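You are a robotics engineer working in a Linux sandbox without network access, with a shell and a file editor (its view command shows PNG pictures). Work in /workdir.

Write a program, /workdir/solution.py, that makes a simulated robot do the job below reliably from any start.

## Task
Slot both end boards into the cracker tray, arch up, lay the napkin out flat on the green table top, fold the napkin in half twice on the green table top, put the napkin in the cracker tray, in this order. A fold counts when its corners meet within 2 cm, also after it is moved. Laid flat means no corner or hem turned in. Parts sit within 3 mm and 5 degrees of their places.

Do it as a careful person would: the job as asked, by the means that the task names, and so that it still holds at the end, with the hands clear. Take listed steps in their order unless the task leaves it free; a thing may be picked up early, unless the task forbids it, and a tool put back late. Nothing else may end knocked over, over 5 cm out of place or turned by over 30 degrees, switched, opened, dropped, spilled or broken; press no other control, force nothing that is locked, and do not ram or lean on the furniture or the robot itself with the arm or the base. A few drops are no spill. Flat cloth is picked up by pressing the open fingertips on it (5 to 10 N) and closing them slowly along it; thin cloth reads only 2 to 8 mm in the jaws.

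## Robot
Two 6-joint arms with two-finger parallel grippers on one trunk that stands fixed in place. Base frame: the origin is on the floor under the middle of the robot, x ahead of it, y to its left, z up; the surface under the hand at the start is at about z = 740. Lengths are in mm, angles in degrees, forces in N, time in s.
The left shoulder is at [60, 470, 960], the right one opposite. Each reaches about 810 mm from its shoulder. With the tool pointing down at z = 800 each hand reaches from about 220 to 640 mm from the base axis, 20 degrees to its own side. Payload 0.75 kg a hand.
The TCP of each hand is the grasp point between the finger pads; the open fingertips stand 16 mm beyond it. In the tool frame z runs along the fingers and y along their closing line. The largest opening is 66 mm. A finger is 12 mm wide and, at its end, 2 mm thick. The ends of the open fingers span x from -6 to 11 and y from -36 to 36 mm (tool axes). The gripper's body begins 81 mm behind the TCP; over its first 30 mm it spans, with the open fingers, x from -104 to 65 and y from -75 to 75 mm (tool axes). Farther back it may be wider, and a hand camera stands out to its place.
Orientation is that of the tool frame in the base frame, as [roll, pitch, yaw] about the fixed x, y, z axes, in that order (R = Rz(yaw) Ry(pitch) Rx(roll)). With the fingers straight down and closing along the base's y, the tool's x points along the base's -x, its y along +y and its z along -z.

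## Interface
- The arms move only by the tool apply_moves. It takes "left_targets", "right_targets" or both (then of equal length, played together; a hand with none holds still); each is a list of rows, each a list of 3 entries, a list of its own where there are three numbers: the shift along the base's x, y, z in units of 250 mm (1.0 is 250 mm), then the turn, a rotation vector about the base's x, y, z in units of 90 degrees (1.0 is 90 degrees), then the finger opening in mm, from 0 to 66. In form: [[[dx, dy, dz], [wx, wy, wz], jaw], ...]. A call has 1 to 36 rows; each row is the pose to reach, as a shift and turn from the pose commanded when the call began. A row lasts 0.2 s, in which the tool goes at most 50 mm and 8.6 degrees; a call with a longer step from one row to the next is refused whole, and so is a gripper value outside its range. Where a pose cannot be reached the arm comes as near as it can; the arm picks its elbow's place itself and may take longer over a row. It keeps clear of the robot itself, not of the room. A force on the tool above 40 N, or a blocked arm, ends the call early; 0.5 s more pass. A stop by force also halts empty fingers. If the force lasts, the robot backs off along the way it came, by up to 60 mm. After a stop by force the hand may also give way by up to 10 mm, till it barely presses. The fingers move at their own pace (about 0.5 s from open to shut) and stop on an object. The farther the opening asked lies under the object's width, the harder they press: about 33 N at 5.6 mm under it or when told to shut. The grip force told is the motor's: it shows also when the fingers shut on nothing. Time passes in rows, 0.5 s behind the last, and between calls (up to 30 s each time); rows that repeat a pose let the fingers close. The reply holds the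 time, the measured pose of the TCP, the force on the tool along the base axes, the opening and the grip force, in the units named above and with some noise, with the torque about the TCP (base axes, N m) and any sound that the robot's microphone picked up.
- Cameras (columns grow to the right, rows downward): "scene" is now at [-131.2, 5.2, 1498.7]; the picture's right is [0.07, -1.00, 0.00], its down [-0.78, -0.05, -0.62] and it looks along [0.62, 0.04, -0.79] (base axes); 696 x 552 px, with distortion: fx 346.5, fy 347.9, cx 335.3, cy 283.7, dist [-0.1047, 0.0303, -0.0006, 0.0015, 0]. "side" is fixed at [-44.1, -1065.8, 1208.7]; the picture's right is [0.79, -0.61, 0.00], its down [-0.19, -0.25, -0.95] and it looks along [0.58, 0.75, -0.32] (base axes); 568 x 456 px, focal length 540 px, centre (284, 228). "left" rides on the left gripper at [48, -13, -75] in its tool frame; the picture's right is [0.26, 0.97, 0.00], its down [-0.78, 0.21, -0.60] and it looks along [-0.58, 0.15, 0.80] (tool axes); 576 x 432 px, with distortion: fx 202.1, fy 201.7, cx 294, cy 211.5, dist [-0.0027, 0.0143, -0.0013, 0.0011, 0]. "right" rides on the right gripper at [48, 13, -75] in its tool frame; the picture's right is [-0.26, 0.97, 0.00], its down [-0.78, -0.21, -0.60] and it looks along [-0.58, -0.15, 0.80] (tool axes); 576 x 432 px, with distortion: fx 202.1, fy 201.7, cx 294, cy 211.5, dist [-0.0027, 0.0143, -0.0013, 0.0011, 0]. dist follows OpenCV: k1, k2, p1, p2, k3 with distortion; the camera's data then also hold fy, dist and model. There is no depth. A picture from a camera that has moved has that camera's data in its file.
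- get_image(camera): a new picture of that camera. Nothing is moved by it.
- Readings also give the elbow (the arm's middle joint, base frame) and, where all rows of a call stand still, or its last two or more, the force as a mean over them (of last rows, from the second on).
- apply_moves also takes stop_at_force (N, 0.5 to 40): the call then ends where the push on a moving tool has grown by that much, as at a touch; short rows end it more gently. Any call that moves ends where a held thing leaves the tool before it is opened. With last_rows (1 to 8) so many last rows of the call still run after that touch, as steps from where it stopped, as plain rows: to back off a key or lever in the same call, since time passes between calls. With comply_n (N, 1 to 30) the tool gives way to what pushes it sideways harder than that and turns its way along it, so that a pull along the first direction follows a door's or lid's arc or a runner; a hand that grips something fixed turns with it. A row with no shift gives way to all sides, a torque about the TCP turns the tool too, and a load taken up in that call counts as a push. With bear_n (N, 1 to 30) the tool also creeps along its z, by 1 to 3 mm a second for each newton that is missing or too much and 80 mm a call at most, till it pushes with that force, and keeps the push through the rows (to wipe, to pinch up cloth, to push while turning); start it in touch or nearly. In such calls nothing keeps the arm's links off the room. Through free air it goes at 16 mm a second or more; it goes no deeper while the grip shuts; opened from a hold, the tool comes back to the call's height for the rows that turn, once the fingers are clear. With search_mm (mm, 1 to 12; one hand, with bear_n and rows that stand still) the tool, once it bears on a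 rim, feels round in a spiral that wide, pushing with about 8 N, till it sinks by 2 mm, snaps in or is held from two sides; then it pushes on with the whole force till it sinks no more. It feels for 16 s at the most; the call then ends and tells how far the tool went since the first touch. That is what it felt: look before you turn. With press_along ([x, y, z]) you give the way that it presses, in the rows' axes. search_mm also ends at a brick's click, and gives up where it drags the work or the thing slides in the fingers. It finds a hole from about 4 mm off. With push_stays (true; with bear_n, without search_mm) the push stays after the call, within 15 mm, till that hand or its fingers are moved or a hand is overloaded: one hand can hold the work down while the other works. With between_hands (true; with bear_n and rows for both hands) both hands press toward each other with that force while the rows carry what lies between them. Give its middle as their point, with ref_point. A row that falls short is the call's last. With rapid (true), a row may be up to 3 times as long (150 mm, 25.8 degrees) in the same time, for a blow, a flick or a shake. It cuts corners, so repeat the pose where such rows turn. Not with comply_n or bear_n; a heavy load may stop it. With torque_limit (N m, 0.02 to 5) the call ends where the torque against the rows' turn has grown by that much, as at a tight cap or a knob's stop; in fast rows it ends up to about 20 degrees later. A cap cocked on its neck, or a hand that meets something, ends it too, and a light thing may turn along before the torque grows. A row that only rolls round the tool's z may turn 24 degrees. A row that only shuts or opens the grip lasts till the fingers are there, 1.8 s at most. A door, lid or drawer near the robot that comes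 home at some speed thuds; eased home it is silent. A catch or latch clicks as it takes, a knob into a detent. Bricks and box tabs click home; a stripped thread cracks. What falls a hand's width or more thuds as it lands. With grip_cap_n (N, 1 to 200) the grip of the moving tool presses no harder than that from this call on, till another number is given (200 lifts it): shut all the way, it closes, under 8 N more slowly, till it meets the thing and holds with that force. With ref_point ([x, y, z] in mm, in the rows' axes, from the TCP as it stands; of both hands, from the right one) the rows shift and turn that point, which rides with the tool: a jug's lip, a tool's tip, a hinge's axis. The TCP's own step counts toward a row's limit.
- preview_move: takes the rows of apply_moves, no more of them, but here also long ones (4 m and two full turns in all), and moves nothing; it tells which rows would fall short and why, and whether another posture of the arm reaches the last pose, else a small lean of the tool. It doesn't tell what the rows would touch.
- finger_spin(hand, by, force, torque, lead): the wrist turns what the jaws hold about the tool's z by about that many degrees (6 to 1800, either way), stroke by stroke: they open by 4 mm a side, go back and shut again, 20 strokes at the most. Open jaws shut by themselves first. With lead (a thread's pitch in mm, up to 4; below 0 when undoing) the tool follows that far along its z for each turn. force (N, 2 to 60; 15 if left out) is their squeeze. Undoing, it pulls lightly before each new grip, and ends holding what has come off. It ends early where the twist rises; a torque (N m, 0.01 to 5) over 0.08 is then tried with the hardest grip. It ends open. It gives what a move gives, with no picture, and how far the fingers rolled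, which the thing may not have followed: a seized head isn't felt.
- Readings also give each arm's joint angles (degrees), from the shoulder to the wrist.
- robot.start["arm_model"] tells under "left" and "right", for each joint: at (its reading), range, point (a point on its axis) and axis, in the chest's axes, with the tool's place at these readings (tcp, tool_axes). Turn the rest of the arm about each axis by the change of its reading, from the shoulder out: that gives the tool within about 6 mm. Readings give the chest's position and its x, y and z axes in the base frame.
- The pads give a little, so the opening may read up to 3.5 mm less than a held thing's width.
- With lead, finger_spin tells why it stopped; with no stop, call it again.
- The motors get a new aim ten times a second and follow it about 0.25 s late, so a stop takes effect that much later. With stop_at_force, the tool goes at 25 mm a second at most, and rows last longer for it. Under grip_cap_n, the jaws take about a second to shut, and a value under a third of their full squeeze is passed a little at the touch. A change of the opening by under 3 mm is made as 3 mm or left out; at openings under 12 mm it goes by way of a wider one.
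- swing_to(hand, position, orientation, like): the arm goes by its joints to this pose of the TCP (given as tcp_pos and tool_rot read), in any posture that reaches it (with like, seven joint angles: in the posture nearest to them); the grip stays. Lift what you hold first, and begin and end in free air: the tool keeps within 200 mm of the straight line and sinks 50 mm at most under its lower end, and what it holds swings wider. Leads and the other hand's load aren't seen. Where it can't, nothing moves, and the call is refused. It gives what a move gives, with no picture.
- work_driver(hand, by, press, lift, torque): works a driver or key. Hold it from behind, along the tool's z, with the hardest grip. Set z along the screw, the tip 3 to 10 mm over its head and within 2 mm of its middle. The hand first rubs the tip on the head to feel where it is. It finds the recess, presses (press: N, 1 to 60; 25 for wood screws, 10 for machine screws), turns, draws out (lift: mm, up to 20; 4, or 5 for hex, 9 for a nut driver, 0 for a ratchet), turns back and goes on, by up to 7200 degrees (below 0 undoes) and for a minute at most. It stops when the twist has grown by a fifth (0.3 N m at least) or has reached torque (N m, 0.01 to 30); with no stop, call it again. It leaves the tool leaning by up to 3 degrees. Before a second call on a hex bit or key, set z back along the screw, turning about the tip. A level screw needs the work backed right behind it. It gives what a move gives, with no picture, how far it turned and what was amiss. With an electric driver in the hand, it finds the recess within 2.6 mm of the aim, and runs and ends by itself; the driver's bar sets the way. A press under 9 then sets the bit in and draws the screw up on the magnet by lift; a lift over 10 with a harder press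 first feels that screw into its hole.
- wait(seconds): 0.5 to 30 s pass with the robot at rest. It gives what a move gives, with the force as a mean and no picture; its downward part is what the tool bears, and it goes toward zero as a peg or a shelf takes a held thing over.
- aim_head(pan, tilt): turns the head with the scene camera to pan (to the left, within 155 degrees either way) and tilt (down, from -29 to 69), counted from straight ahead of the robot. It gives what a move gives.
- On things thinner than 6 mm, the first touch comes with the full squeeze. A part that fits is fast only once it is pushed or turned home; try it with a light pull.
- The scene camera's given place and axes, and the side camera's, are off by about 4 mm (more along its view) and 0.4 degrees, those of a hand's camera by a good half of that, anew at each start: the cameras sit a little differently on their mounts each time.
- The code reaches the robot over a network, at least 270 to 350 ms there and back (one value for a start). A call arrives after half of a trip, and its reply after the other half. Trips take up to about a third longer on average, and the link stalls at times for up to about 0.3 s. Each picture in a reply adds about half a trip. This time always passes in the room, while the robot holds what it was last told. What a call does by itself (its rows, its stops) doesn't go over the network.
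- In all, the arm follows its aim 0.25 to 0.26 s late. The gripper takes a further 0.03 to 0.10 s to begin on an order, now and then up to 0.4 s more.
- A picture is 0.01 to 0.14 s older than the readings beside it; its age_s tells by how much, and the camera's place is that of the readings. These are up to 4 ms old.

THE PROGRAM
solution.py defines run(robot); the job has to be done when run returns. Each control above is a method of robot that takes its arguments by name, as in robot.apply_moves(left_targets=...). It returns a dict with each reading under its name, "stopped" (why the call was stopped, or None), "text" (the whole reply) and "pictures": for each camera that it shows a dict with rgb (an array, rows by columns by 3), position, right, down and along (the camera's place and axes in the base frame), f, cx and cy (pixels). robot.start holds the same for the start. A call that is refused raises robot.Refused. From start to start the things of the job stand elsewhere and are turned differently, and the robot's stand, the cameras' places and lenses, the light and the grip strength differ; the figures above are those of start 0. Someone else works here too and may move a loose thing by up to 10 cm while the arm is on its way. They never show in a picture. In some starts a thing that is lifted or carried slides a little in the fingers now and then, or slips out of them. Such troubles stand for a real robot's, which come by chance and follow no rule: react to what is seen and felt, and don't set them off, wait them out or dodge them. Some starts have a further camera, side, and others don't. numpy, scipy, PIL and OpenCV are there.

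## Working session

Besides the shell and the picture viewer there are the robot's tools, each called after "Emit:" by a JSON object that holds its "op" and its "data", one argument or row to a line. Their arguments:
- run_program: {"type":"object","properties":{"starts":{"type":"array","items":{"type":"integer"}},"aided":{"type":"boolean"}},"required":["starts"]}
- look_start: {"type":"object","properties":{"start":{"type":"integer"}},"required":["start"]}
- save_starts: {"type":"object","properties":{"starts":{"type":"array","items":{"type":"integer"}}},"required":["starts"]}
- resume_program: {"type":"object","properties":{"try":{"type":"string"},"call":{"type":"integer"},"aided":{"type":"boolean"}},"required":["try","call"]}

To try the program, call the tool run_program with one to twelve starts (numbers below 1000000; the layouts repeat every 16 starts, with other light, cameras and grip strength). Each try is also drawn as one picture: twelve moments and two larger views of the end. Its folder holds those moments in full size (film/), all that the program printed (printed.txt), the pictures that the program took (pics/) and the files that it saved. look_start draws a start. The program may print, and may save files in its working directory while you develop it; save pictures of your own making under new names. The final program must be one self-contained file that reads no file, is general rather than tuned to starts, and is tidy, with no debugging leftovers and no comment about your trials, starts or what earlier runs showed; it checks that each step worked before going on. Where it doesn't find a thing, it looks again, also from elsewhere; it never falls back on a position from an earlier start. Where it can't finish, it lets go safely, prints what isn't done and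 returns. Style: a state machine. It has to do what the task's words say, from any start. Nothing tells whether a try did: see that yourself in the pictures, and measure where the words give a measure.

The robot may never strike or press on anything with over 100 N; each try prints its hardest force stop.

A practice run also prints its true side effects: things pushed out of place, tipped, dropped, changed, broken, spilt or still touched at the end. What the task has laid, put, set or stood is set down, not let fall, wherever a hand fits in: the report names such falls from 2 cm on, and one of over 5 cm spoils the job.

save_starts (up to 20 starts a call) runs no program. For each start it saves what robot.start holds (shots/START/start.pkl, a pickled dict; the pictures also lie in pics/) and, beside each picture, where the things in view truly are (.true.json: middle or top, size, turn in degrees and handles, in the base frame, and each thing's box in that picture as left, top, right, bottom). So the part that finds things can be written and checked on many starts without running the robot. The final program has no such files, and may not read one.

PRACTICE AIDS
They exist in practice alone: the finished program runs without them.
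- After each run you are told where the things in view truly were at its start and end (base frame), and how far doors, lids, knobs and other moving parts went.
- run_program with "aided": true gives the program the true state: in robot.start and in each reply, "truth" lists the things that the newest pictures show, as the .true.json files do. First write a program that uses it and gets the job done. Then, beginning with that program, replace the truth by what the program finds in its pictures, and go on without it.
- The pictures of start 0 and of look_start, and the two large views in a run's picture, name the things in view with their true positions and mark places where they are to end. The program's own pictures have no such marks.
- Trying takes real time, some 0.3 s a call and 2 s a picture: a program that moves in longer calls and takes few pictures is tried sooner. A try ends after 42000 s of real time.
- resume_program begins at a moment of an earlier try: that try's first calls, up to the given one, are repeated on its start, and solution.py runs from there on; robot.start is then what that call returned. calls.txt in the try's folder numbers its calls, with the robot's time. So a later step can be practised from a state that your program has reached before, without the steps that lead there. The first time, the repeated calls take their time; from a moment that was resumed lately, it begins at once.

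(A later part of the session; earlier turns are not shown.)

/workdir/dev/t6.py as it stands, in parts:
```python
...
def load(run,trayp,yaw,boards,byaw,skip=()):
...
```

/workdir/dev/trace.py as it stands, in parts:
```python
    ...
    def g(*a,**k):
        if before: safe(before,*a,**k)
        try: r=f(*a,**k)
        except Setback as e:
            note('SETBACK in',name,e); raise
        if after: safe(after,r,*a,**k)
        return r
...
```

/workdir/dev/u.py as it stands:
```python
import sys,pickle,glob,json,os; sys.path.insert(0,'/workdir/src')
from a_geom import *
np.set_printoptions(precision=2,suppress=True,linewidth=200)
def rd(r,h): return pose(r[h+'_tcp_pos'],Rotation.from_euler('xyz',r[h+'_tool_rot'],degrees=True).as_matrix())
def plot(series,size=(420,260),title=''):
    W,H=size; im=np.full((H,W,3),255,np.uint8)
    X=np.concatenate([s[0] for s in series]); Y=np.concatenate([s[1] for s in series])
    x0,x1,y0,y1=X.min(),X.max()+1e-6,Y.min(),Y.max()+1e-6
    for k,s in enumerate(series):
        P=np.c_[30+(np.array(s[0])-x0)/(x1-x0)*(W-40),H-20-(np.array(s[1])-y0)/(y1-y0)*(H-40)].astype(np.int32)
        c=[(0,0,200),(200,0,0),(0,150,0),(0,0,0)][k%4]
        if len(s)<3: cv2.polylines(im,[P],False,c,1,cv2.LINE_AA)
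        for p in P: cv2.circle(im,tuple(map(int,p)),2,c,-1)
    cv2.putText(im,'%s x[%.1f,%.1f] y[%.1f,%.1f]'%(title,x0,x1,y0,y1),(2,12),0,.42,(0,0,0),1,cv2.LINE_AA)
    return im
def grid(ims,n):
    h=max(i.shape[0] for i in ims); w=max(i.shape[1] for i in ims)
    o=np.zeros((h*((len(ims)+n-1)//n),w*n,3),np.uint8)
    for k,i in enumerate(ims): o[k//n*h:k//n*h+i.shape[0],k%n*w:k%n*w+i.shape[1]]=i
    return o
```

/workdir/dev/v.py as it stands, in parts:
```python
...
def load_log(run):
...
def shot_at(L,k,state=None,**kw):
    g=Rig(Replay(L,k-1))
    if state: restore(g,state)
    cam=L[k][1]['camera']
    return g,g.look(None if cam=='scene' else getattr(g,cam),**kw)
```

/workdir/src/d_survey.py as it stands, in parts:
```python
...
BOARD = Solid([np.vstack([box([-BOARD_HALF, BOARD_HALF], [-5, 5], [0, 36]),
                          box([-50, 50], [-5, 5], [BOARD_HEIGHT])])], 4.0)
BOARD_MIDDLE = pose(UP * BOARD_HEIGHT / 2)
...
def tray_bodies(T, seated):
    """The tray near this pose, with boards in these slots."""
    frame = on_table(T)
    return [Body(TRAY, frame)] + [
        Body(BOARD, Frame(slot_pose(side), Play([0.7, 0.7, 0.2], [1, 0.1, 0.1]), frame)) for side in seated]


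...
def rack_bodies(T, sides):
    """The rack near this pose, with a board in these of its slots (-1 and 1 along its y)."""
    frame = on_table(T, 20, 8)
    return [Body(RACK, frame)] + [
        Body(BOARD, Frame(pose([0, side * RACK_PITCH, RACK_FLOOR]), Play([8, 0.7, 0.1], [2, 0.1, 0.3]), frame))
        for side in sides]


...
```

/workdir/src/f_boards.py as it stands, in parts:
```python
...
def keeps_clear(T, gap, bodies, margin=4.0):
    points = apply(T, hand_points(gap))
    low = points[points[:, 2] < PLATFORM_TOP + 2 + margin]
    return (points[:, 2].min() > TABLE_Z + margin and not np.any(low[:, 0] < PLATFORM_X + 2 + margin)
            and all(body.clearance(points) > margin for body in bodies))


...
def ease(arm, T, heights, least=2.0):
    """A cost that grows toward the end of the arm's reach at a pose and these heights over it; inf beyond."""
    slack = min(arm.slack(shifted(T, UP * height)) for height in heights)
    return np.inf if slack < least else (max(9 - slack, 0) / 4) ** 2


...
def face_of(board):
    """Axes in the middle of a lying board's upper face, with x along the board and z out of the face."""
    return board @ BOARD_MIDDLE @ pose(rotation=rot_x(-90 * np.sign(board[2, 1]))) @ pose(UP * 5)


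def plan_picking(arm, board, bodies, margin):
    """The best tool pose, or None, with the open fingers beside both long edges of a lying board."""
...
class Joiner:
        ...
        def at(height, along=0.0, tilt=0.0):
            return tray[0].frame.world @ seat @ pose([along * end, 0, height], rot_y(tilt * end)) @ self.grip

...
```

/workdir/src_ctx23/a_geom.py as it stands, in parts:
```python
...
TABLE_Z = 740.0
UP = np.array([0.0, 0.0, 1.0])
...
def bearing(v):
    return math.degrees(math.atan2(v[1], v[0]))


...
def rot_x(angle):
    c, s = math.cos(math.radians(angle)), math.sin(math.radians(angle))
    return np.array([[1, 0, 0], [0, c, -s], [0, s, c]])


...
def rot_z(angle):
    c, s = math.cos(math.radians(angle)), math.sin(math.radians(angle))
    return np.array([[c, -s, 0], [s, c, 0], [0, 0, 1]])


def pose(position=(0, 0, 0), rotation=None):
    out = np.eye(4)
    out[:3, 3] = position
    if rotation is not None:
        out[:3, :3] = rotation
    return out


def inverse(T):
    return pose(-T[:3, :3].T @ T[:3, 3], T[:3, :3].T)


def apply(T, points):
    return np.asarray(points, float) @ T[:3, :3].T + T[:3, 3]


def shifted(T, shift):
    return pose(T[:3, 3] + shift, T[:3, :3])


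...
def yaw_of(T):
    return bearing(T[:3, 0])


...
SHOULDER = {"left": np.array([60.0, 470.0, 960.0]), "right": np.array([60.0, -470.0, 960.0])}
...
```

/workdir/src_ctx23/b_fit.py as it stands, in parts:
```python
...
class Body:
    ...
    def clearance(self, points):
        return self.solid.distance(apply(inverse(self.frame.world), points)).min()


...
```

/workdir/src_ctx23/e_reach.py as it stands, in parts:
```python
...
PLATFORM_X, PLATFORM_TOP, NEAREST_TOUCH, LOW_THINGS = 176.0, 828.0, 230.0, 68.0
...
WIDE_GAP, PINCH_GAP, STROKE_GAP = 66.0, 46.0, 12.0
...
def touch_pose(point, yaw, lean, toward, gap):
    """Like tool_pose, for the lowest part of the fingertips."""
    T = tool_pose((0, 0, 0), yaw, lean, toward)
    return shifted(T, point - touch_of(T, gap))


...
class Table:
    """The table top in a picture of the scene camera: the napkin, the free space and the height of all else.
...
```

Emit:
{"op": "run_program", "data": {
  "starts": [64,66,67,68,53,70,72,57,60,95,74,77],
  "aided": true
}}

```text
start 64: the program ran to its end; ended at 274 s after 155 calls; force stops 0; side effects: none; picture: runs/092_start64/film.png
truly, at the start (base frame, mm): cracker tray middle [418.0, -350.0, 761.0], turned -8.0 degrees; end board middle [612.0, -293.0, 775.0], turned -100.0 degrees; end board middle [655.0, -301.0, 775.0], turned -100.0 degrees; napkin middle [425.0, 376.0, 759.0], its own corners [[376.0, 390.0, 740.0], [350.0, 308.0, 741.0], [526.0, 376.0, 741.0], [437.0, 501.0, 741.0]], 28% lying open; green table top top [595.0, 40.0, 740.0], turned -90.0 degrees; cracker tray top [418.0, -350.0, 748.0], turned -8.0 degrees
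truly, at the end (base frame, mm): cracker tray middle [411.0, -349.0, 761.0], turned -9.0 degrees; end board middle [600.0, -225.0, 759.0], turned -103.0 degrees; end board middle [392.0, -463.0, 777.0], turned -9.0 degrees; napkin middle [425.0, 376.0, 759.0], its own corners [[376.0, 390.0, 740.0], [350.0, 308.0, 741.0], [526.0, 376.0, 741.0], [437.0, 501.0, 741.0]], 28% lying open; green table top top [595.0, 40.0, 740.0], turned -90.0 degrees; cracker tray top [411.0, -349.0, 748.0], turned -9.0 degrees; wooden piston middle [400.0, -635.0, 763.0], turned -90.0 degrees; pineapple pulp bundle middle [365.0, -740.0, 763.0], turned -90.0 degrees; small saucer middle [365.0, -740.0, 748.0], turned -90.0 degrees; perforated sleeve middle [535.0, -665.0, 775.0], turned -90.0 degrees; board rack middle [632.0, -297.0, 749.0], turned -101.0 degrees; juice glass middle [345.0, -855.0, 765.0], turned -90.0 degrees
orient; fetch board; setback: Setback('dev drop')
count boards; find board; find board; seat board; setback: Setback('the board did not go into its slot')
count boards; seat board; fetch board; setback: Setback('the rack is not to be seen')
count boards; fetch board; setback: Setback('the rack is not to be seen')
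count boards; fetch board; setback: Setback('the rack is not to be seen')
count boards; find board; setback: Setback('the board is not to be made out')
count boards; find board; setback: Setback('the fingers did not get hold of the board')
count boards; find board; setback: Setback('the board is not to be made out')

b?ffs?sb?b?b?f?f?f$ [1]
calls 155 sim 272 real 229

start 66: the program ran to its end; ended at 158 s after 89 calls; force stops 0; side effects: none; picture: runs/092_start66/film.png
truly, at the start (base frame, mm): cracker tray middle [420.0, -344.0, 761.0], turned 176.0 degrees; end board middle [635.0, -310.0, 775.0], turned -120.0 degrees; end board middle [673.0, -332.0, 775.0], turned -120.0 degrees; napkin middle [454.0, 333.0, 758.0], its own corners [[426.0, 385.0, 741.0], [341.0, 343.0, 741.0], [533.0, 252.0, 741.0], [528.0, 413.0, 743.0]], 29% lying open; green table top top [595.0, 40.0, 740.0], turned -90.0 degrees; cracker tray top [420.0, -344.0, 748.0], turned 176.0 degrees; pineapple pulp bundle middle [365.0, -740.0, 763.0], turned -90.0 degrees; small saucer middle [365.0, -740.0, 748.0], turned -90.0 degrees; juice glass middle [345.0, -855.0, 765.0], turned -90.0 degrees; wooden piston middle [400.0, -635.0, 763.0], turned -90.0 degrees; perforated sleeve middle [535.0, -665.0, 775.0], turned -90.0 degrees; juice pan middle [519.0, -815.0, 753.0], turned -90.0 degrees; press frame middle [472.0, -1040.0, 858.0], turned -90.0 degrees
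truly, at the end (base frame, mm): cracker tray middle [419.0, -344.0, 761.0], turned 176.0 degrees; end board middle [412.0, -459.0, 777.0], turned -4.0 degrees; end board middle [426.0, -229.0, 777.0], turned -4.0 degrees; napkin middle [454.0, 333.0, 758.0], its own corners [[426.0, 385.0, 741.0], [341.0, 343.0, 741.0], [533.0, 252.0, 741.0], [528.0, 413.0, 743.0]], 29% lying open; green table top top [595.0, 40.0, 740.0], turned -90.0 degrees; cracker tray top [419.0, -344.0, 748.0], turned 176.0 degrees; board rack middle [655.0, -321.0, 749.0], turned -120.0 degrees; wooden piston middle [400.0, -635.0, 763.0], turned -90.0 degrees; leaflet middle [723.0, 115.0, 873.0], turned -78.0 degrees
orient; fetch board; seat board; fetch board; setback: Setback('dev drop')
count boards; find board; seat board; 
bsb?fs [1, -1]
calls 89 sim 158 real 139

start 67: the program ran to its end; ended at 164 s after 95 calls; force stops 0; side effects: none; picture: runs/092_start67/film.png
truly, at the start (base frame, mm): cracker tray middle [424.0, -257.0, 761.0], turned -95.0 degrees; end board middle [646.0, -157.0, 775.0], turned -86.0 degrees; end board middle [690.0, -154.0, 775.0], turned -86.0 degrees; napkin middle [503.0, 404.0, 756.0], its own corners [[455.0, 439.0, 740.0], [428.0, 331.0, 741.0], [617.0, 362.0, 741.0], [581.0, 530.0, 741.0]], 32% lying open; green table top top [595.0, 90.0, 740.0], turned -90.0 degrees; cracker tray top [424.0, -257.0, 748.0], turned -95.0 degrees; pineapple pulp bundle middle [365.0, -690.0, 763.0], turned -90.0 degrees; small saucer middle [365.0, -690.0, 748.0], turned -90.0 degrees; juice glass middle [345.0, -805.0, 765.0], turned -90.0 degrees; wooden piston middle [400.0, -585.0, 763.0], turned -90.0 degrees; perforated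 sleeve middle [535.0, -615.0, 775.0], turned -90.0 degrees; juice pan middle [519.0, -765.0, 753.0], turned -90.0 degrees; press frame middle [472.0, -990.0, 858.0], turned -90.0 degrees
truly, at the end (base frame, mm): cracker tray middle [424.0, -256.0, 761.0], turned -95.0 degrees; end board middle [308.0, -246.0, 777.0], turned -95.0 degrees; end board middle [539.0, -264.0, 777.0], turned -95.0 degrees; napkin middle [503.0, 404.0, 756.0], its own corners [[455.0, 439.0, 740.0], [428.0, 331.0, 741.0], [617.0, 362.0, 741.0], [581.0, 530.0, 741.0]], 32% lying open; green table top top [595.0, 90.0, 740.0], turned -90.0 degrees; cracker tray top [424.0, -256.0, 748.0], turned -95.0 degrees; board rack middle [635.0, -159.0, 749.0], turned -99.0 degrees; perforated sleeve middle [535.0, -615.0, 775.0], turned -90.0 degrees; wooden piston middle [400.0, -585.0, 763.0], turned -90.0 degrees; pineapple pulp bundle middle [365.0, -690.0, 763.0], turned -90.0 degrees; small saucer middle [365.0, -690.0, 748.0], turned -90.0 degrees
orient; fetch board; setback: Setback('dev drop')
count boards; find board; seat board; fetch board; seat board; 
b?fsbs [1, -1]
calls 95 sim 164 real 147

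start 68: the program ran to its end; ended at 177 s after 91 calls; force stops 0; side effects: none; picture: runs/092_start68/film.png
truly, at the start (base frame, mm): cracker tray middle [351.0, -256.0, 761.0], turned -86.0 degrees; end board middle [565.0, -134.0, 775.0], turned -111.0 degrees; end board middle [606.0, -149.0, 775.0], turned -111.0 degrees; napkin middle [397.0, 352.0, 759.0], its own corners [[378.0, 427.0, 741.0], [302.0, 354.0, 741.0], [480.0, 277.0, 741.0], [510.0, 408.0, 741.0]], 26% lying open; green table top top [545.0, 90.0, 740.0], turned -90.0 degrees; cracker tray top [351.0, -256.0, 748.0], turned -86.0 degrees; pineapple pulp bundle middle [315.0, -690.0, 763.0], turned -90.0 degrees; small saucer middle [315.0, -690.0, 748.0], turned -90.0 degrees; wooden piston middle [350.0, -585.0, 763.0], turned -90.0 degrees; perforated sleeve middle [485.0, -615.0, 775.0], turned -90.0 degrees; juice glass middle [295.0, -805.0, 765.0], turned -90.0 degrees; juice pan middle [469.0, -765.0, 753.0], turned -90.0 degrees; press frame middle [422.0, -990.0, 858.0], turned -90.0 degrees
truly, at the end (base frame, mm): cracker tray middle [351.0, -257.0, 761.0], turned -86.0 degrees; end board middle [235.0, -265.0, 777.0], turned -86.0 degrees; end board middle [650.0, -165.0, 745.0], turned -97.0 degrees; napkin middle [397.0, 352.0, 759.0], its own corners [[378.0, 427.0, 741.0], [302.0, 354.0, 741.0], [480.0, 277.0, 741.0], [510.0, 408.0, 741.0]], 26% lying open; green table top top [545.0, 90.0, 740.0], turned -90.0 degrees; cracker tray top [351.0, -257.0, 748.0], turned -86.0 degrees; board rack middle [577.0, -142.0, 749.0], turned -106.0 degrees; leaflet middle [783.0, 23.0, 873.0], turned -90.0 degrees; perforated sleeve middle [485.0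, -615.0, 775.0], turned -90.0 degrees; wooden piston middle [350.0, -585.0, 763.0], turned -90.0 degrees
orient; fetch board; seat board; fetch board; setback: Setback('dev drop')
count boards; find board; setback: Setback('the fallen board is out of reach')
count boards; find board; setback: Setback('the fallen board is out of reach')
count boards; find board; setback: Setback('the fallen board is out of reach')

bsb?f?f?f$ [1]
calls 91 sim 174 real 150

start 53: the program ran to its end; ended at 176 s after 90 calls; force stops 0; side effects: none; picture: runs/092_start53/film.png
truly, at the start (base frame, mm): cracker tray middle [412.0, -325.0, 761.0], turned -97.0 degrees; end board middle [634.0, -233.0, 775.0], turned -101.0 degrees; end board middle [677.0, -242.0, 775.0], turned -101.0 degrees; napkin middle [461.0, 363.0, 758.0], its own corners [[439.0, 423.0, 741.0], [358.0, 369.0, 744.0], [551.0, 301.0, 741.0], [537.0, 446.0, 741.0]], 24% lying open; green table top top [595.0, 40.0, 740.0], turned -90.0 degrees; cracker tray top [412.0, -325.0, 748.0], turned -97.0 degrees; board rack middle [656.0, -237.0, 749.0], turned -101.0 degrees; leaflet middle [747.0, 118.0, 873.0], turned -87.0 degrees
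truly, at the end (base frame, mm): cracker tray middle [412.0, -323.0, 761.0], turned -97.0 degrees; end board middle [296.0, -309.0, 777.0], turned -97.0 degrees; end board middle [739.0, -230.0, 745.0], turned -102.0 degrees; napkin middle [461.0, 363.0, 758.0], its own corners [[439.0, 423.0, 741.0], [358.0, 369.0, 744.0], [551.0, 301.0, 741.0], [537.0, 446.0, 741.0]], 24% lying open; green table top top [595.0, 40.0, 740.0], turned -90.0 degrees; cracker tray top [412.0, -323.0, 748.0], turned -97.0 degrees; board rack middle [653.0, -237.0, 749.0], turned -100.0 degrees; perforated sleeve middle [535.0, -665.0, 775.0], turned -90.0 degrees; wooden piston middle [400.0, -635.0, 763.0], turned -90.0 degrees
orient; fetch board; seat board; fetch board; setback: Setback('dev drop')
count boards; find board; setback: Setback('the fallen board is out of reach')
count boards; find board; setback: Setback('the fallen board is out of reach')
count boards; find board; setback: Setback('the fallen board is out of reach')

bsb?f?f?f$ [1]
calls 90 sim 173 real 154

start 70: the program ran to its end; ended at 222 s after 117 calls; force stops 0; side effects: none; picture: runs/092_start70/film.png
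truly, at the start (base frame, mm): cracker tray middle [352.0, -332.0, 761.0], turned -84.0 degrees; end board middle [595.0, -253.0, 775.0], turned -81.0 degrees; end board middle [638.0, -246.0, 775.0], turned -81.0 degrees; napkin middle [344.0, 309.0, 760.0], its own corners [[311.0, 363.0, 741.0], [245.0, 282.0, 742.0], [453.0, 275.0, 741.0], [368.0, 401.0, 743.0]], 25% lying open; green table top top [545.0, 90.0, 740.0], turned -90.0 degrees; cracker tray top [352.0, -332.0, 748.0], turned -84.0 degrees; pineapple pulp bundle middle [315.0, -690.0, 763.0], turned -90.0 degrees; small saucer middle [315.0, -690.0, 748.0], turned -90.0 degrees; juice glass middle [295.0, -805.0, 765.0], turned -90.0 degrees; wooden piston middle [350.0, -585.0, 763.0], turned -90.0 degrees; perforated sleeve middle [485.0, -615.0, 775.0], turned -90.0 degrees; juice pan middle [469.0, -765.0, 753.0], turned -90.0 degrees; press frame middle [422.0, -990.0, 858.0], turned -90.0 degrees
truly, at the end (base frame, mm): cracker tray middle [352.0, -329.0, 761.0], turned -85.0 degrees; end board middle [236.0, -340.0, 777.0], turned 95.0 degrees; end board middle [467.0, -319.0, 777.0], turned -85.0 degrees; napkin middle [344.0, 309.0, 760.0], its own corners [[311.0, 363.0, 741.0], [245.0, 282.0, 742.0], [453.0, 275.0, 741.0], [368.0, 401.0, 743.0]], 25% lying open; green table top top [545.0, 90.0, 740.0], turned -90.0 degrees; cracker tray top [352.0, -329.0, 748.0], turned -85.0 degrees; board rack middle [619.0, -250.0, 749.0], turned -80.0 degrees; perforated sleeve middle [485.0, -615.0, 775.0], turned -90.0 degrees; wooden piston middle [350.0, -585.0, 763.0], turned -90.0 degrees; pineapple pulp bundle middle [315.0, -690.0, 763.0], turned -90.0 degrees; small saucer middle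 [315.0, -690.0, 748.0], turned -90.0 degrees; juice pan middle [469.0, -765.0, 753.0], turned -90.0 degrees
orient; fetch board; setback: Setback('dev drop')
count boards; find board; pass board; take back; seat board; fetch board; seat board; 
b?fptsbs [1, -1]
calls 117 sim 222 real 200

start 72: the program ran to its end; ended at 255 s after 134 calls; force stops 0; side effects: none; picture: runs/092_start72/film.png
truly, at the start (base frame, mm): cracker tray middle [374.0, -252.0, 761.0], turned -87.0 degrees; end board middle [619.0, -223.0, 775.0], turned -91.0 degrees; end board middle [663.0, -223.0, 775.0], turned -91.0 degrees; napkin middle [383.0, 425.0, 758.0], its own corners [[342.0, 457.0, 741.0], [292.0, 379.0, 748.0], [485.0, 420.0, 741.0], [444.0, 556.0, 741.0]], 27% lying open; green table top top [545.0, 90.0, 740.0], turned -90.0 degrees; cracker tray top [374.0, -252.0, 748.0], turned -87.0 degrees; pineapple pulp bundle middle [315.0, -690.0, 763.0], turned -90.0 degrees; small saucer middle [315.0, -690.0, 748.0], turned -90.0 degrees; juice glass middle [295.0, -805.0, 765.0], turned -90.0 degrees; wooden piston middle [350.0, -585.0, 763.0], turned -90.0 degrees; perforated sleeve middle [485.0, -615.0, 775.0], turned -90.0 degrees; juice pan middle [469.0, -765.0, 753.0], turned -90.0 degrees; press frame middle [422.0, -990.0, 858.0], turned -90.0 degrees
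truly, at the end (base frame, mm): cracker tray middle [373.0, -250.0, 761.0], turned -87.0 degrees; end board middle [258.0, -256.0, 777.0], turned -87.0 degrees; end board middle [489.0, -244.0, 777.0], turned -87.0 degrees; napkin middle [383.0, 425.0, 758.0], its own corners [[342.0, 457.0, 741.0], [292.0, 379.0, 748.0], [485.0, 420.0, 741.0], [444.0, 556.0, 741.0]], 27% lying open; green table top top [545.0, 90.0, 740.0], turned -90.0 degrees; cracker tray top [373.0, -250.0, 748.0], turned -87.0 degrees; board rack middle [614.0, -213.0, 749.0], turned -106.0 degrees; perforated sleeve middle [485.0, -615.0, 775.0], turned -90.0 degrees; wooden piston middle [350.0, -585.0, 763.0], turned -90.0 degrees
orient; fetch board; seat board; fetch board; setback: Setback('dev drop')
count boards; find board; find board; pass board; take back; seat board; 
bsb?ffpts [1, -1]
calls 134 sim 254 real 228

start 57: the program ran to its end; ended at 165 s after 94 calls; force stops 0; side effects: none; picture: runs/092_start57/film.png
truly, at the start (base frame, mm): cracker tray middle [362.0, -301.0, 761.0], turned -89.0 degrees; end board middle [583.0, -216.0, 775.0], turned -77.0 degrees; end board middle [626.0, -206.0, 775.0], turned -77.0 degrees; napkin middle [403.0, 327.0, 756.0], its own corners [[345.0, 357.0, 740.0], [303.0, 263.0, 741.0], [500.0, 318.0, 741.0], [441.0, 462.0, 741.0]], 33% lying open; green table top top [545.0, 40.0, 740.0], turned -90.0 degrees; cracker tray top [362.0, -301.0, 748.0], turned -89.0 degrees; pineapple pulp bundle middle [315.0, -740.0, 763.0], turned -90.0 degrees; small saucer middle [315.0, -740.0, 748.0], turned -90.0 degrees; wooden piston middle [350.0, -635.0, 763.0], turned -90.0 degrees; juice glass middle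 [295.0, -855.0, 765.0], turned -90.0 degrees; perforated sleeve middle [485.0, -665.0, 775.0], turned -90.0 degrees; juice pan middle [469.0, -815.0, 753.0], turned -90.0 degrees; press frame middle [422.0, -1040.0, 858.0], turned -90.0 degrees
truly, at the end (base frame, mm): cracker tray middle [363.0, -298.0, 761.0], turned -89.0 degrees; end board middle [246.0, -299.0, 777.0], turned -89.0 degrees; end board middle [479.0, -296.0, 777.0], turned -89.0 degrees; napkin middle [403.0, 327.0, 756.0], its own corners [[345.0, 357.0, 740.0], [303.0, 263.0, 741.0], [500.0, 318.0, 741.0], [441.0, 462.0, 741.0]], 33% lying open; green table top top [545.0, 40.0, 740.0], turned -90.0 degrees; cracker tray top [363.0, -298.0, 748.0], turned -89.0 degrees; board rack middle [608.0, -210.0, 749.0], turned -77.0 degrees; perforated sleeve middle [485.0, -665.0, 775.0], turned -90.0 degrees; wooden piston middle [350.0, -635.0, 763.0], turned -90.0 degrees
orient; fetch board; setback: Setback('dev drop')
count boards; find board; seat board; fetch board; seat board; 
b?fsbs [1, -1]
calls 94 sim 165 real 151

start 60: the program ran to its end; ended at 267 s after 141 calls; force stops 1, the hardest at 41 N; side effects: none; picture: runs/092_start60/film.png
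truly, at the start (base frame, mm): cracker tray middle [409.0, -299.0, 761.0], turned -98.0 degrees; end board middle [644.0, -271.0, 775.0], turned -124.0 degrees; end board middle [681.0, -296.0, 775.0], turned -124.0 degrees; napkin middle [437.0, 291.0, 757.0], its own corners [[389.0, 340.0, 740.0], [327.0, 268.0, 742.0], [538.0, 235.0, 741.0], [494.0, 418.0, 741.0]], 33% lying open; green table top top [595.0, 40.0, 740.0], turned -90.0 degrees; cracker tray top [409.0, -299.0, 748.0], turned -98.0 degrees; pineapple pulp bundle middle [365.0, -740.0, 763.0], turned -90.0 degrees; small saucer middle [365.0, -740.0, 748.0], turned -90.0 degrees; wooden piston middle [400.0, -635.0, 763.0], turned -90.0 degrees; juice glass middle [345.0, -855.0, 765.0], turned -90.0 degrees; perforated sleeve middle [535.0, -665.0, 775.0], turned -90.0 degrees; juice pan middle [519.0, -815.0, 753.0], turned -90.0 degrees; leaflet middle [761.0, 108.0, 873.0], turned -102.0 degrees; press frame middle [472.0, -1040.0, 858.0], turned -90.0 degrees
truly, at the end (base frame, mm): cracker tray middle [410.0, -297.0, 761.0], turned -99.0 degrees; end board middle [297.0, -278.0, 777.0], turned -99.0 degrees; end board middle [525.0, -314.0, 777.0], turned -99.0 degrees; napkin middle [437.0, 291.0, 757.0], its own corners [[389.0, 340.0, 740.0], [327.0, 268.0, 742.0], [538.0, 235.0, 741.0], [494.0, 418.0, 741.0]], 33% lying open; green table top top [595.0, 40.0, 740.0], turned -90.0 degrees; cracker tray top [410.0, -297.0, 748.0], turned -99.0 degrees; board rack middle [672.0, -280.0, 749.0], turned -123.0 degrees; perforated sleeve middle [535.0, -665.0, 775.0], turned -90.0 degrees; wooden piston middle [400.0, -635.0, 763.0], turned -90.0 degrees
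orient; fetch board; setback: Setback('dev drop')
count boards; find board; setback: Setback('the fingers did not get hold of the board')
count boards; find board; pass board; take back; seat board; fetch board; seat board; 
b?f?fptsbs [1, -1]
calls 141 sim 266 real 235

start 95: the program ran to its end; ended at 216 s after 115 calls; force stops 0; side effects: none; picture: runs/092_start95/film.png
truly, at the start (base frame, mm): cracker tray middle [360.0, -174.0, 761.0], turned -93.0 degrees; end board middle [586.0, -141.0, 775.0], turned -76.0 degrees; end board middle [628.0, -130.0, 775.0], turned -76.0 degrees; napkin middle [422.0, 405.0, 757.0], its own corners [[385.0, 452.0, 741.0], [315.0, 373.0, 741.0], [524.0, 367.0, 741.0], [532.0, 508.0, 745.0]], 30% lying open; green table top top [545.0, 90.0, 740.0], turned -90.0 degrees; cracker tray top [360.0, -174.0, 748.0], turned -93.0 degrees; pineapple pulp bundle middle [315.0, -690.0, 763.0], turned -90.0 degrees; small saucer middle [315.0, -690.0, 748.0], turned -90.0 degrees; wooden piston middle [350.0, -585.0, 763.0], turned -90.0 degrees; perforated sleeve middle [485.0, -615.0, 775.0], turned -90.0 degrees; juice glass middle [295.0, -805.0, 765.0], turned -90.0 degrees; juice pan middle [469.0, -765.0, 753.0], turned -90.0 degrees; press frame middle [422.0, -990.0, 858.0], turned -90.0 degrees
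truly, at the end (base frame, mm): cracker tray middle [359.0, -172.0, 761.0], turned -93.0 degrees; end board middle [244.0, -165.0, 777.0], turned 87.0 degrees; end board middle [476.0, -177.0, 777.0], turned -93.0 degrees; napkin middle [422.0, 405.0, 757.0], its own corners [[385.0, 452.0, 741.0], [315.0, 373.0, 741.0], [524.0, 367.0, 741.0], [532.0, 508.0, 745.0]], 30% lying open; green table top top [545.0, 90.0, 740.0], turned -90.0 degrees; cracker tray top [359.0, -172.0, 748.0], turned -93.0 degrees; board rack middle [588.0, -139.0, 749.0], turned -89.0 degrees; wooden piston middle [350.0, -585.0, 763.0], turned -90.0 degrees; leaflet middle [789.0, 90.0, 873.0], turned -90.0 degrees; perforated sleeve middle [485.0, -615.0, 775.0], turned -90.0 degrees
orient; fetch board; setback: Setback('dev drop')
count boards; find board; pass board; take back; seat board; fetch board; seat board; 
b?fptsbs [1, -1]
calls 115 sim 216 real 197

start 74: the program ran to its end; ended at 170 s after 90 calls; force stops 0; side effects: none; picture: runs/092_start74/film.png
truly, at the start (base frame, mm): cracker tray middle [358.0, -330.0, 761.0], turned -94.0 degrees; end board middle [549.0, -142.0, 775.0], turned -101.0 degrees; end board middle [592.0, -151.0, 775.0], turned -101.0 degrees; napkin middle [368.0, 307.0, 759.0], its own corners [[337.0, 347.0, 741.0], [260.0, 296.0, 741.0], [458.0, 227.0, 741.0], [481.0, 399.0, 762.0]], 30% lying open; green table top top [545.0, 40.0, 740.0], turned -90.0 degrees; cracker tray top [358.0, -330.0, 748.0], turned -94.0 degrees; pineapple pulp bundle middle [315.0, -740.0, 763.0], turned -90.0 degrees; small saucer middle [315.0, -740.0, 748.0], turned -90.0 degrees; wooden piston middle [350.0, -635.0, 763.0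], turned -90.0 degrees; perforated sleeve middle [485.0, -665.0, 775.0], turned -90.0 degrees; juice glass middle [295.0, -855.0, 765.0], turned -90.0 degrees; juice pan middle [469.0, -815.0, 753.0], turned -90.0 degrees; leaflet middle [734.0, 78.0, 873.0], turned -91.0 degrees; press frame middle [422.0, -1040.0, 858.0], turned -90.0 degrees
truly, at the end (base frame, mm): cracker tray middle [357.0, -331.0, 761.0], turned -94.0 degrees; end board middle [241.0, -324.0, 777.0], turned -94.0 degrees; end board middle [636.0, -141.0, 766.0], turned -91.0 degrees; napkin middle [368.0, 307.0, 759.0], its own corners [[337.0, 347.0, 741.0], [260.0, 296.0, 741.0], [458.0, 227.0, 741.0], [481.0, 399.0, 762.0]], 30% lying open; green table top top [545.0, 40.0, 740.0], turned -90.0 degrees; cracker tray top [357.0, -331.0, 748.0], turned -94.0 degrees; board rack middle [569.0, -146.0, 749.0], turned -99.0 degrees; leaflet middle [734.0, 78.0, 873.0], turned -91.0 degrees; perforated sleeve middle [485.0, -665.0, 775.0], turned -90.0 degrees
orient; fetch board; seat board; fetch board; setback: Setback('dev drop')
count boards; find board; setback: Setback('the fallen board is out of reach')
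count boards; find board; setback: Setback('the fallen board is out of reach')
count boards; find board; setback: Setback('the fallen board is out of reach')

bsb?f?f?f$ [1]
calls 90 sim 167 real 146

start 77: the program ran to its end; ended at 213 s after 119 calls; force stops 0; side effects: none; picture: runs/092_start77/film.png
truly, at the start (base frame, mm): cracker tray middle [363.0, -240.0, 761.0], turned -93.0 degrees; end board middle [573.0, -130.0, 775.0], turned -118.0 degrees; end board middle [612.0, -151.0, 775.0], turned -118.0 degrees; napkin middle [368.0, 427.0, 761.0], its own corners [[323.0, 471.0, 741.0], [273.0, 386.0, 748.0], [477.0, 423.0, 741.0], [433.0, 533.0, 741.0]], 24% lying open; green table top top [545.0, 90.0, 740.0], turned -90.0 degrees; cracker tray top [363.0, -240.0, 748.0], turned -93.0 degrees; pineapple pulp bundle middle [315.0, -690.0, 763.0], turned -90.0 degrees; small saucer middle [315.0, -690.0, 748.0], turned -90.0 degrees; wooden piston middle [350.0, -585.0, 763.0], turned -90.0 degrees; perforated sleeve middle [485.0, -615.0, 775.0], turned -90.0 degrees; juice glass middle [295.0, -805.0, 765.0], turned -90.0 degrees; juice pan middle [469.0, -765.0, 753.0], turned -90.0 degrees; press frame middle [422.0, -990.0, 858.0], turned -90.0 degrees
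truly, at the end (base frame, mm): cracker tray middle [363.0, -239.0, 761.0], turned -93.0 degrees; end board middle [247.0, -231.0, 777.0], turned -93.0 degrees; end board middle [479.0, -244.0, 777.0], turned -93.0 degrees; napkin middle [368.0, 427.0, 761.0], its own corners [[323.0, 471.0, 741.0], [273.0, 386.0, 748.0], [477.0, 423.0, 741.0], [433.0, 533.0, 741.0]], 24% lying open; green table top top [545.0, 90.0, 740.0], turned -90.0 degrees; cracker tray top [363.0, -239.0, 748.0], turned -93.0 degrees; board rack middle [591.0, -140.0, 749.0], turned -118.0 degrees; perforated sleeve middle [485.0, -615.0, 775.0], turned -90.0 degrees; wooden piston middle [350.0, -585.0, 763.0], turned -90.0 degrees; leaflet middle [792.0, 82.0, 873.0], turned -90.0 degrees
orient; fetch board; setback: Setback('dev drop')
count boards; find board; pass board; take back; seat board; fetch board; seat board; 
b?fptsbs [1, -1]
calls 119 sim 212 real 194
```

```bash
cd /workdir; grep -E 'drop|spot|located|plan_picking|stroke|drawn|closed|lifted|SETBACK|=====|watch|seated' runs/092_start64/dev.txt | sed "s/('crack', \[[^]]*\], [-0-9.]*, 0), //" | cut -c1-200 | sed -n 1,60p; for s in 68 53 74 72 60; do echo == $s; grep -E 'spot|located|plan_picking|stroke|SETBACK|stopped' runs/092_start$s/dev.txt | sed "s/('crack', \[[^]]*\], [-0-9.]*, 0), //" | cut -c1-200 | head -8; done
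```

```text
[0 t0 r0] ===== orient
[16 t35 r28] ===== fetch_board
[20 t43 r37] watch [[78.0, 70.0, 81.0], [94.0, 98.0, 62.0]] drift [-0.  -0.  -0.1] [ 0.  -0.2  0.1]
[27 t53 r43] closed gap 9.0 [ 5.3 -0.5 43.8] [('end b', [611.0, -293.0, 775.0], -100.0, 0), ('end b', [655.0, -301.0, 775.0], -100.0, 0)]
[29 t56 r47] lifted 9.0 [('end b', [609.0, -293.0, 860.0], -100.0, 0), ('end b', [654.0, -301.0, 775.0], -100.0, 0)]
[32 t62 r51] SETBACK in fetch_board dev drop
[32 t62 r51] ===== count_boards
[36 t70 r57] ===== find_board
[37 t70 r58] spot [ 626. -293.  748.] yaw 85 tilt 0 [('end b', [608.0, -291.0, 763.0], -104.0, 90), ('end b', [655.0, -301.0, 775.0], -101.0, 0)]
[42 t82 r69] located [ 612. -290.  763.] yaw 77 tilt 89 [('end b', [608.0, -291.0, 763.0], -104.0, 90), ('end b', [655.0, -301.0, 775.0], -101.0, 0)]
[42 t82 r69] plan_picking False
[42 t82 r69] stroke r [ 617. -289.] yaw 108 lean 9 askew by [-6. 69.]
[48 t98 r80] drawn (376,390,0) (350,308,1) (526,376,1) (437,501,1) top 63 open 0.28 d [ 86 127 151 153 189 212]
[48 t98 r80] ===== find_board
[50 t103 r84] spot [ 305. -325.  748.] yaw 95 tilt 0 [('end b', [600.0, -225.0, 759.0], -103.0, 58), ('end b', [655.0, -301.0, 775.0], -101.0, 0)]
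[55 t113 r93] located [ 659. -299.  775.] yaw -101 tilt 2 [('end b', [600.0, -225.0, 759.0], -103.0, 58), ('end b', [655.0, -301.0, 775.0], -101.0, 0)]
[58 t123 r100] watch [[97.0], [58.0]] drift [0.5 0.2 0.2] [ 0.1  0.  -0. ]
[65 t132 r106] closed gap 9.0 [ 2.4 -3.  41.6] [('end b', [600.0, -225.0, 759.0], -103.0, 59), ('end b', [652.0, -300.0, 775.0], -101.0, 5)]
[67 t135 r109] lifted 9.0 [('end b', [600.0, -225.0, 759.0], -103.0, 59), ('end b', [651.0, -299.0, 861.0], -100.0, 4)]
[67 t135 r109] ===== seat_board
[70 t140 r116] watch [[76.0, 85.0], [93.0, 89.0]] drift [-0.2 -0.2 -0.7] [-0.1  0.2 -0.2]
[75 t151 r125] SETBACK in seat the board did not go into its slot
[75 t151 r125] SETBACK in seat_board the board did not go into its slot
[75 t151 r125] ===== count_boards
[75 t151 r125] lifted 9.0 [('end b', [600.0, -225.0, 759.0], -103.0, 59), ('end b', [397.0, -463.0, 834.0], -8.0, 9)]
[76 t151 r126] ===== seat_board
[79 t154 r131] watch [[69.0, 84.0], [94.0, 88.0]] drift [-0.5 -0.   0.5] [-0.   0.2 -0.1]
[82 t156 r134] watch [[74.0, 83.0], [93.0, 90.0]] drift [-0.2 -0.2 -0.9] [-0.1  0.2 -0.2]
[88 t165 r145] watch [[90.0, 86.0], [94.0, 75.0]] drift [-0.7  0.1  0. ] [ 0.2  0.  -0.1]
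[90 t169 r147] seated [('end b', [600.0, -225.0, 759.0], -103.0, 59), ('end b', [398.0, -464.0, 777.0], -9.0, 0)]
[90 t169 r147] ===== fetch_board
[97 t180 r157] SETBACK in fetch_board the rack is not to be seen
[97 t180 r157] ===== count_boards
[101 t185 r161] ===== fetch_board
[107 t193 r168] SETBACK in fetch_board the rack is not to be seen
[107 t193 r168] ===== count_boards
[111 t198 r172] ===== fetch_board
[117 t206 r180] SETBACK in fetch_board the rack is not to be seen
[117 t206 r180] ===== count_boards
[121 t211 r184] ===== find_board
[122 t211 r185] spot [ 321. -325.  748.] yaw 80 tilt 0 [('end b', [600.0, -225.0, 759.0], -103.0, 59), ('end b', [398.0, -464.0, 777.0], -9.0, 0)]
[127 t222 r194] SETBACK in locate the board is not to be made out
[127 t222 r194] SETBACK in find_board the board is not to be made out
[127 t222 r194] ===== count_boards
[131 t230 r199] ===== find_board
[132 t230 r200] spot [ 301. -329.  748.] yaw 95 tilt 0 [('end b', [600.0, -225.0, 759.0], -103.0, 59), ('end b', [398.0, -464.0, 777.0], -9.0, 0)]
[137 t241 r208] located [ 294. -330.  761.] yaw 81 tilt 16 [('end b', [600.0, -225.0, 759.0], -103.0, 59), ('end b', [398.0, -464.0, 777.0], -9.0, 0)]
[140 t246 r212] watch [[84.0], [53.0]] drift [-0.3  0.  -0.3] [ 0.  -0.1 -0.1]
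[144 t253 r215] SETBACK in close_on the fingers did not get hold of the board
[144 t253 r215] SETBACK in take the fingers did not get hold of the board
[144 t253 r215] SETBACK in find_board the fingers did not get hold of the board
[144 t253 r215] ===== count_boards
[148 t261 r220] ===== find_board
[149 t261 r221] spot [ 313. -325.  748.] yaw 80 tilt 0 [('end b', [600.0, -225.0, 759.0], -103.0, 59), ('end b', [392.0, -463.0, 777.0], -9.0, 0)]
[154 t272 r228] SETBACK in locate the board is not to be made out
[154 t272 r228] SETBACK in find_board the board is not to be made out
== 68
[60 t110 r96] SETBACK in fetch_board dev drop
[65 t118 r103] spot [ 642. -159.  748.] yaw 85 tilt 0 [('end b', [235.0, -265.0, 777.0], -86.0, 0), ('end b', [650.0, -165.0, 745.0], -97.0, 90)]
[70 t131 r113] located [ 654. -163.  744.] yaw 84 tilt 90 [('end b', [235.0, -265.0, 777.0], -86.0, 0), ('end b', [650.0, -165.0, 745.0], -97.0, 90)]
[70 t131 r113] plan_picking False
[70 t131 r114] SETBACK in find_board the fallen board is out of reach
[75 t140 r121] spot [ 642. -159.  748.] yaw 85 tilt 0 [('end b', [235.0, -265.0, 777.0], -86.0, 0), ('end b', [650.0, -165.0, 745.0], -97.0, 90)]
[80 t153 r131] located [ 655. -163.  743.] yaw 84 tilt 90 [('end b', [235.0, -265.0, 777.0], -86.0, 0), ('end b', [650.0, -165.0, 745.0], -97.0, 90)]
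[80 t153 r131] plan_picking False
== 53
[59 t108 r94] SETBACK in fetch_board dev drop
[64 t116 r102] spot [ 724. -232.  748.] yaw 75 tilt 0 [('end b', [296.0, -309.0, 777.0], -97.0, 0), ('end b', [739.0, -230.0, 745.0], -102.0, 90)]
[69 t129 r115] located [ 740. -230.  744.] yaw 78 tilt 90 [('end b', [296.0, -309.0, 777.0], -97.0, 0), ('end b', [739.0, -230.0, 745.0], -102.0, 90)]
[69 t129 r115] plan_picking False
[69 t129 r115] SETBACK in find_board the fallen board is out of reach
[74 t138 r123] spot [ 724. -232.  748.] yaw 75 tilt 0 [('end b', [296.0, -309.0, 777.0], -97.0, 0), ('end b', [739.0, -230.0, 745.0], -102.0, 90)]
[79 t151 r134] located [ 740. -230.  744.] yaw 78 tilt 90 [('end b', [296.0, -309.0, 777.0], -97.0, 0), ('end b', [739.0, -230.0, 745.0], -102.0, 90)]
[79 t151 r134] plan_picking False
== 74
[59 t104 r91] SETBACK in fetch_board dev drop
[64 t112 r99] spot [ 642. -126.  748.] yaw 75 tilt 0 [('end b', [241.0, -324.0, 777.0], -94.0, 0), ('end b', [636.0, -141.0, 766.0], -91.0, 37)]
[69 t125 r109] located [ 638. -140.  766.] yaw 88 tilt 37 [('end b', [241.0, -324.0, 777.0], -94.0, 0), ('end b', [636.0, -141.0, 766.0], -91.0, 37)]
[69 t125 r109] plan_picking False
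[69 t125 r109] SETBACK in find_board the fallen board is out of reach
[74 t134 r117] spot [ 638. -134.  748.] yaw 75 tilt 0 [('end b', [241.0, -324.0, 777.0], -94.0, 0), ('end b', [636.0, -141.0, 766.0], -91.0, 37)]
[79 t146 r127] located [ 638. -140.  766.] yaw 88 tilt 37 [('end b', [241.0, -324.0, 777.0], -94.0, 0), ('end b', [636.0, -141.0, 766.0], -91.0, 37)]
[79 t146 r127] plan_picking False
== 72
[57 t102 r92] SETBACK in fetch_board dev drop
[62 t110 r99] spot [ 691. -228.  748.] yaw 80 tilt 0 [('end b', [258.0, -257.0, 777.0], -87.0, 0), ('end b', [677.0, -226.0, 757.0], -107.0, 109)]
[67 t122 r109] located [ 685. -226.  757.] yaw 73 tilt 110 [('end b', [258.0, -257.0, 777.0], -87.0, 0), ('end b', [677.0, -226.0, 757.0], -107.0, 109)]
[67 t122 r109] plan_picking False
[67 t122 r110] stroke r [ 691. -224.] yaw -159 lean 27 by [ -58. -189.]
[75 t141 r124] spot [ 679. -228.  748.] yaw 70 tilt 0 [('end b', [258.0, -257.0, 777.0], -87.0, 0), ('end b', [673.0, -232.0, 756.0], -119.0, 106)]
[80 t152 r134] located [ 680. -231.  756.] yaw 61 tilt 106 [('end b', [258.0, -257.0, 777.0], -87.0, 0), ('end b', [673.0, -232.0, 756.0], -119.0, 106)]
[80 t152 r134] plan_picking True
== 60
[31 t62 r53] SETBACK in fetch_board dev drop
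[36 t71 r61] spot [ 618. -228.  748.] yaw 55 tilt 0 [('end b', [616.0, -222.0, 745.0], -126.0, 90), ('end b', [681.0, -296.0, 775.0], -123.0, 0)]
[41 t83 r72] located [ 616. -226.  745.] yaw 54 tilt 89 [('end b', [616.0, -222.0, 745.0], -126.0, 90), ('end b', [681.0, -296.0, 775.0], -123.0, 0)]
[41 t83 r72] plan_picking True
[50 t98 r84]   stopped: stopped in row 2 (right hand): the force on the tool passed its limit at 41 N (the readings are from after the stop); the commanded pose is now the measured one
[51 t99 r85] SETBACK in close_on the fingers did not get hold of the board
[51 t99 r85] SETBACK in find_board the fingers did not get hold of the board
[56 t107 r92] spot [ 622. -228.  748.] yaw 55 tilt 0 [('end b', [616.0, -222.0, 745.0], -126.0, 90), ('end b', [688.0, -291.0, 775.0], -123.0, 0)]
```

```bash
cd /workdir; cat > dev/t81.py <<'E'
from v import *
import sys,time
for run,s,k,B in (('092',68,64,(650,-165,745,-97,90)),('092',53,63,(739,-230,745,-102,90)),('091',72,58,(746,-231,745,-89,90)),('092',74,63,(636,-141,766,-91,37))):
    d=f'/workdir/runs/{run}_start{s}'
    L=load_log(f'{run}_start{s}'); g,shot=shot_at(L,k+1,f'{d}/state_{k}.pkl'); S=pickle.load(open(f'{d}/state_{k}.pkl','rb')); V=S['vars']
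    bodies=rack_bodies(V['rack'],V['racked'])+tray_bodies(S['tray'],V['seated']); table=Table(shot,S['tray']); arm=g.right
    print(s,'rack',V['rack'][:2,3],yaw_of(V['rack']))
    board=pose(B[:3],rot_z(B[3])@rot_x(B[4]))@inverse(BOARD_MIDDLE)
    face, points = face_of(board), apply(board, BOARD.points[::3]) + UP * 2
    outward = bearing(face[:3, 3] - SHOULDER[arm.name])
    for c in (0,-45,45,-70,70,-110,110):
        row=''
        for a in range(-210,211,30):
            shifts = np.cumsum([np.zeros(3), *(face[:3, :2] * (a,c)).T], axis=0) * [1, 1, 0]
            swept = np.vstack([points + shift for shift in np.linspace(shifts[:-1], shifts[1:], 5).reshape(-1, 3)])
            f='B'*(min(body.clearance(swept) for body in bodies) < -3) + 'H'*bool(table.at(table.height, swept).max() > TABLE_Z + LOW_THINGS + 15)
            if 'B' not in f:
                f+='P'*(plan_picking(arm, shifted(board, shifts[-1]), bodies, 5) is None)
                f+='S'*(not any(all(ease(arm, T, (0, 45)) < 1 and keeps_clear(T, STROKE_GAP, bodies) for T in [touch_pose(face[:3, 3] + 1.1 * shift, outward + 180 + off, lean, outward, STROKE_GAP) for shift in shifts]) for lean, off in itertools.product(range(0, 55, 9), (0, -45, 45, -90, 90))))
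            row+='%4s'%(f or '.')
        print('%5d'%c,row,shifts[-1][:2].round())
E
cd dev; sed -i "s/'B'\*(min(body.clearance(swept) for body in bodies) < -3)/'B'*bool(min(body.clearance(swept) for body in bodies) < -3)/" t81.py; python3 t81.py
```

```text
68 rack [ 589.56 -140.53] -110.22625971263889
    0   BH  BH  BH  BH  BH  BH  BH  BH  BH  BH  BH  BH  BH  BH  BH [ -26. -208.]
  -45   BH  BH  BH  BH  BH  BH  BH  BH  BH  BH  BH  BH  BH  BH  BH [ -70. -203.]
   45   BH  BH  BH  BH  BH  BH  BH  BH  BH  BH  BH  BH  BH  BH  BH [  19. -214.]
  -70   BH  BH  BH  BH  BH  BH  BH  BH  BH  BH  BH  BH  BH  BH  BH [ -95. -200.]
   70   BH  BH  BH  BH  BH  BH  BH  BH  BH  BH  BH  BH  BH  BH  BH [  44. -217.]
 -110   BH  BH  BH  BH  BH  BH  BH  BH  BH  BH  BH  BH  BH  BH  BH [-135. -195.]
  110   BH  BH  BH  BH  BH  BH  BH  BH  BH  BH  BH  BH  BH  BH  BH [  84. -222.]
53 rack [ 656.29 -237.69] -100.56542154628681
    0  HPS HPS HPS HPS HPS HPS  PS  PS HPS HPS HPS HPS  PS  PS  PS [ -44. -205.]
  -45  HPS HPS HPS  BH  BH  BH  BH  BH  BH  BH  BH  BH   B   S   S [ -88. -196.]
   45  HPS HPS HPS HPS HPS HPS HPS HPS HPS HPS HPS HPS  PS  PS  PS [   0. -215.]
  -70  HPS HPS HPS  BH  BH  BH  BH  BH  BH  BH  BH  BH   B   B   S [-112. -191.]
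   70  HPS HPS HPS HPS HPS HPS HPS HPS HPS HPS HPS HPS  PS  PS  PS [  25. -220.]
 -110  HPS HPS HPS  BH  BH  BH  BH  BH  BH  BH  BH  BH   B   B   S [-151. -183.]
  110  HPS HPS HPS HPS HPS HPS HPS HPS HPS HPS HPS HPS  PS  PS  PS [  64. -228.]
72 rack [ 629.8  -221.95] -97.55379119730225
    0  HPS HPS HPS HPS  PS  PS  PS  PS  PS  PS  PS  PS  PS  PS HPS [   4. -210.]
  -45  HPS HPS HPS HPS   B  PS   B  PS  PS  PS  PS  PS  PS  PS HPS [ -41. -211.]
   45  HPS HPS HPS HPS  PS  PS  PS  PS  PS  PS  PS  PS  PS  PS HPS [  49. -209.]
  -70  HPS HPS  BH  BH   B   B   B   B   B   B   B   B  PS  PS HPS [ -66. -211.]
   70  HPS HPS HPS HPS  PS  PS  PS  PS  PS  PS  PS  PS  PS  PS HPS [  74. -209.]
 -110  HPS  BH  BH  BH   B   B   B   B   B   B   B   B   B   S  HS [-106. -212.]
  110  HPS HPS HPS HPS  PS  PS  PS  PS  PS  PS  PS  PS  PS  PS HPS [ 114. -208.]
74 rack [ 570.83 -144.7 ] -101.51774170777577
    0  HPS HPS HPS HPS HPS  HP  HP  HP  HP  HP  HP  HP  HP  HP  HP [  -4. -210.]
  -45  HPS HPS  BH HPS HPS  HP  HP  HP  HP  HP  HP  HP  HP  HP  HP [ -31. -209.]
   45  HPS HPS HPS HPS HPS HPS HPS  HP  HP  HP  HP  HP  HP  HP  HP [  23. -210.]
  -70  HPS HPS  BH  BH HPS  HP  HP  HP  HP  HP  BH  BH  BH  HP  HP [ -46. -209.]
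   70  HPS HPS HPS HPS HPS HPS HPS HPS  HP  HP  HP  HP  HP  HP  HP [  38. -211.]
 -110  HPS HPS  BH  BH  BH  BH  BH  BH  BH  BH  BH  BH  BH  HP  HP [ -70. -209.]
  110  HPS HPS HPS HPS HPS HPS HPS HPS HPS  HP  HP  HP  HP  HP  HP [  63. -211.]
```

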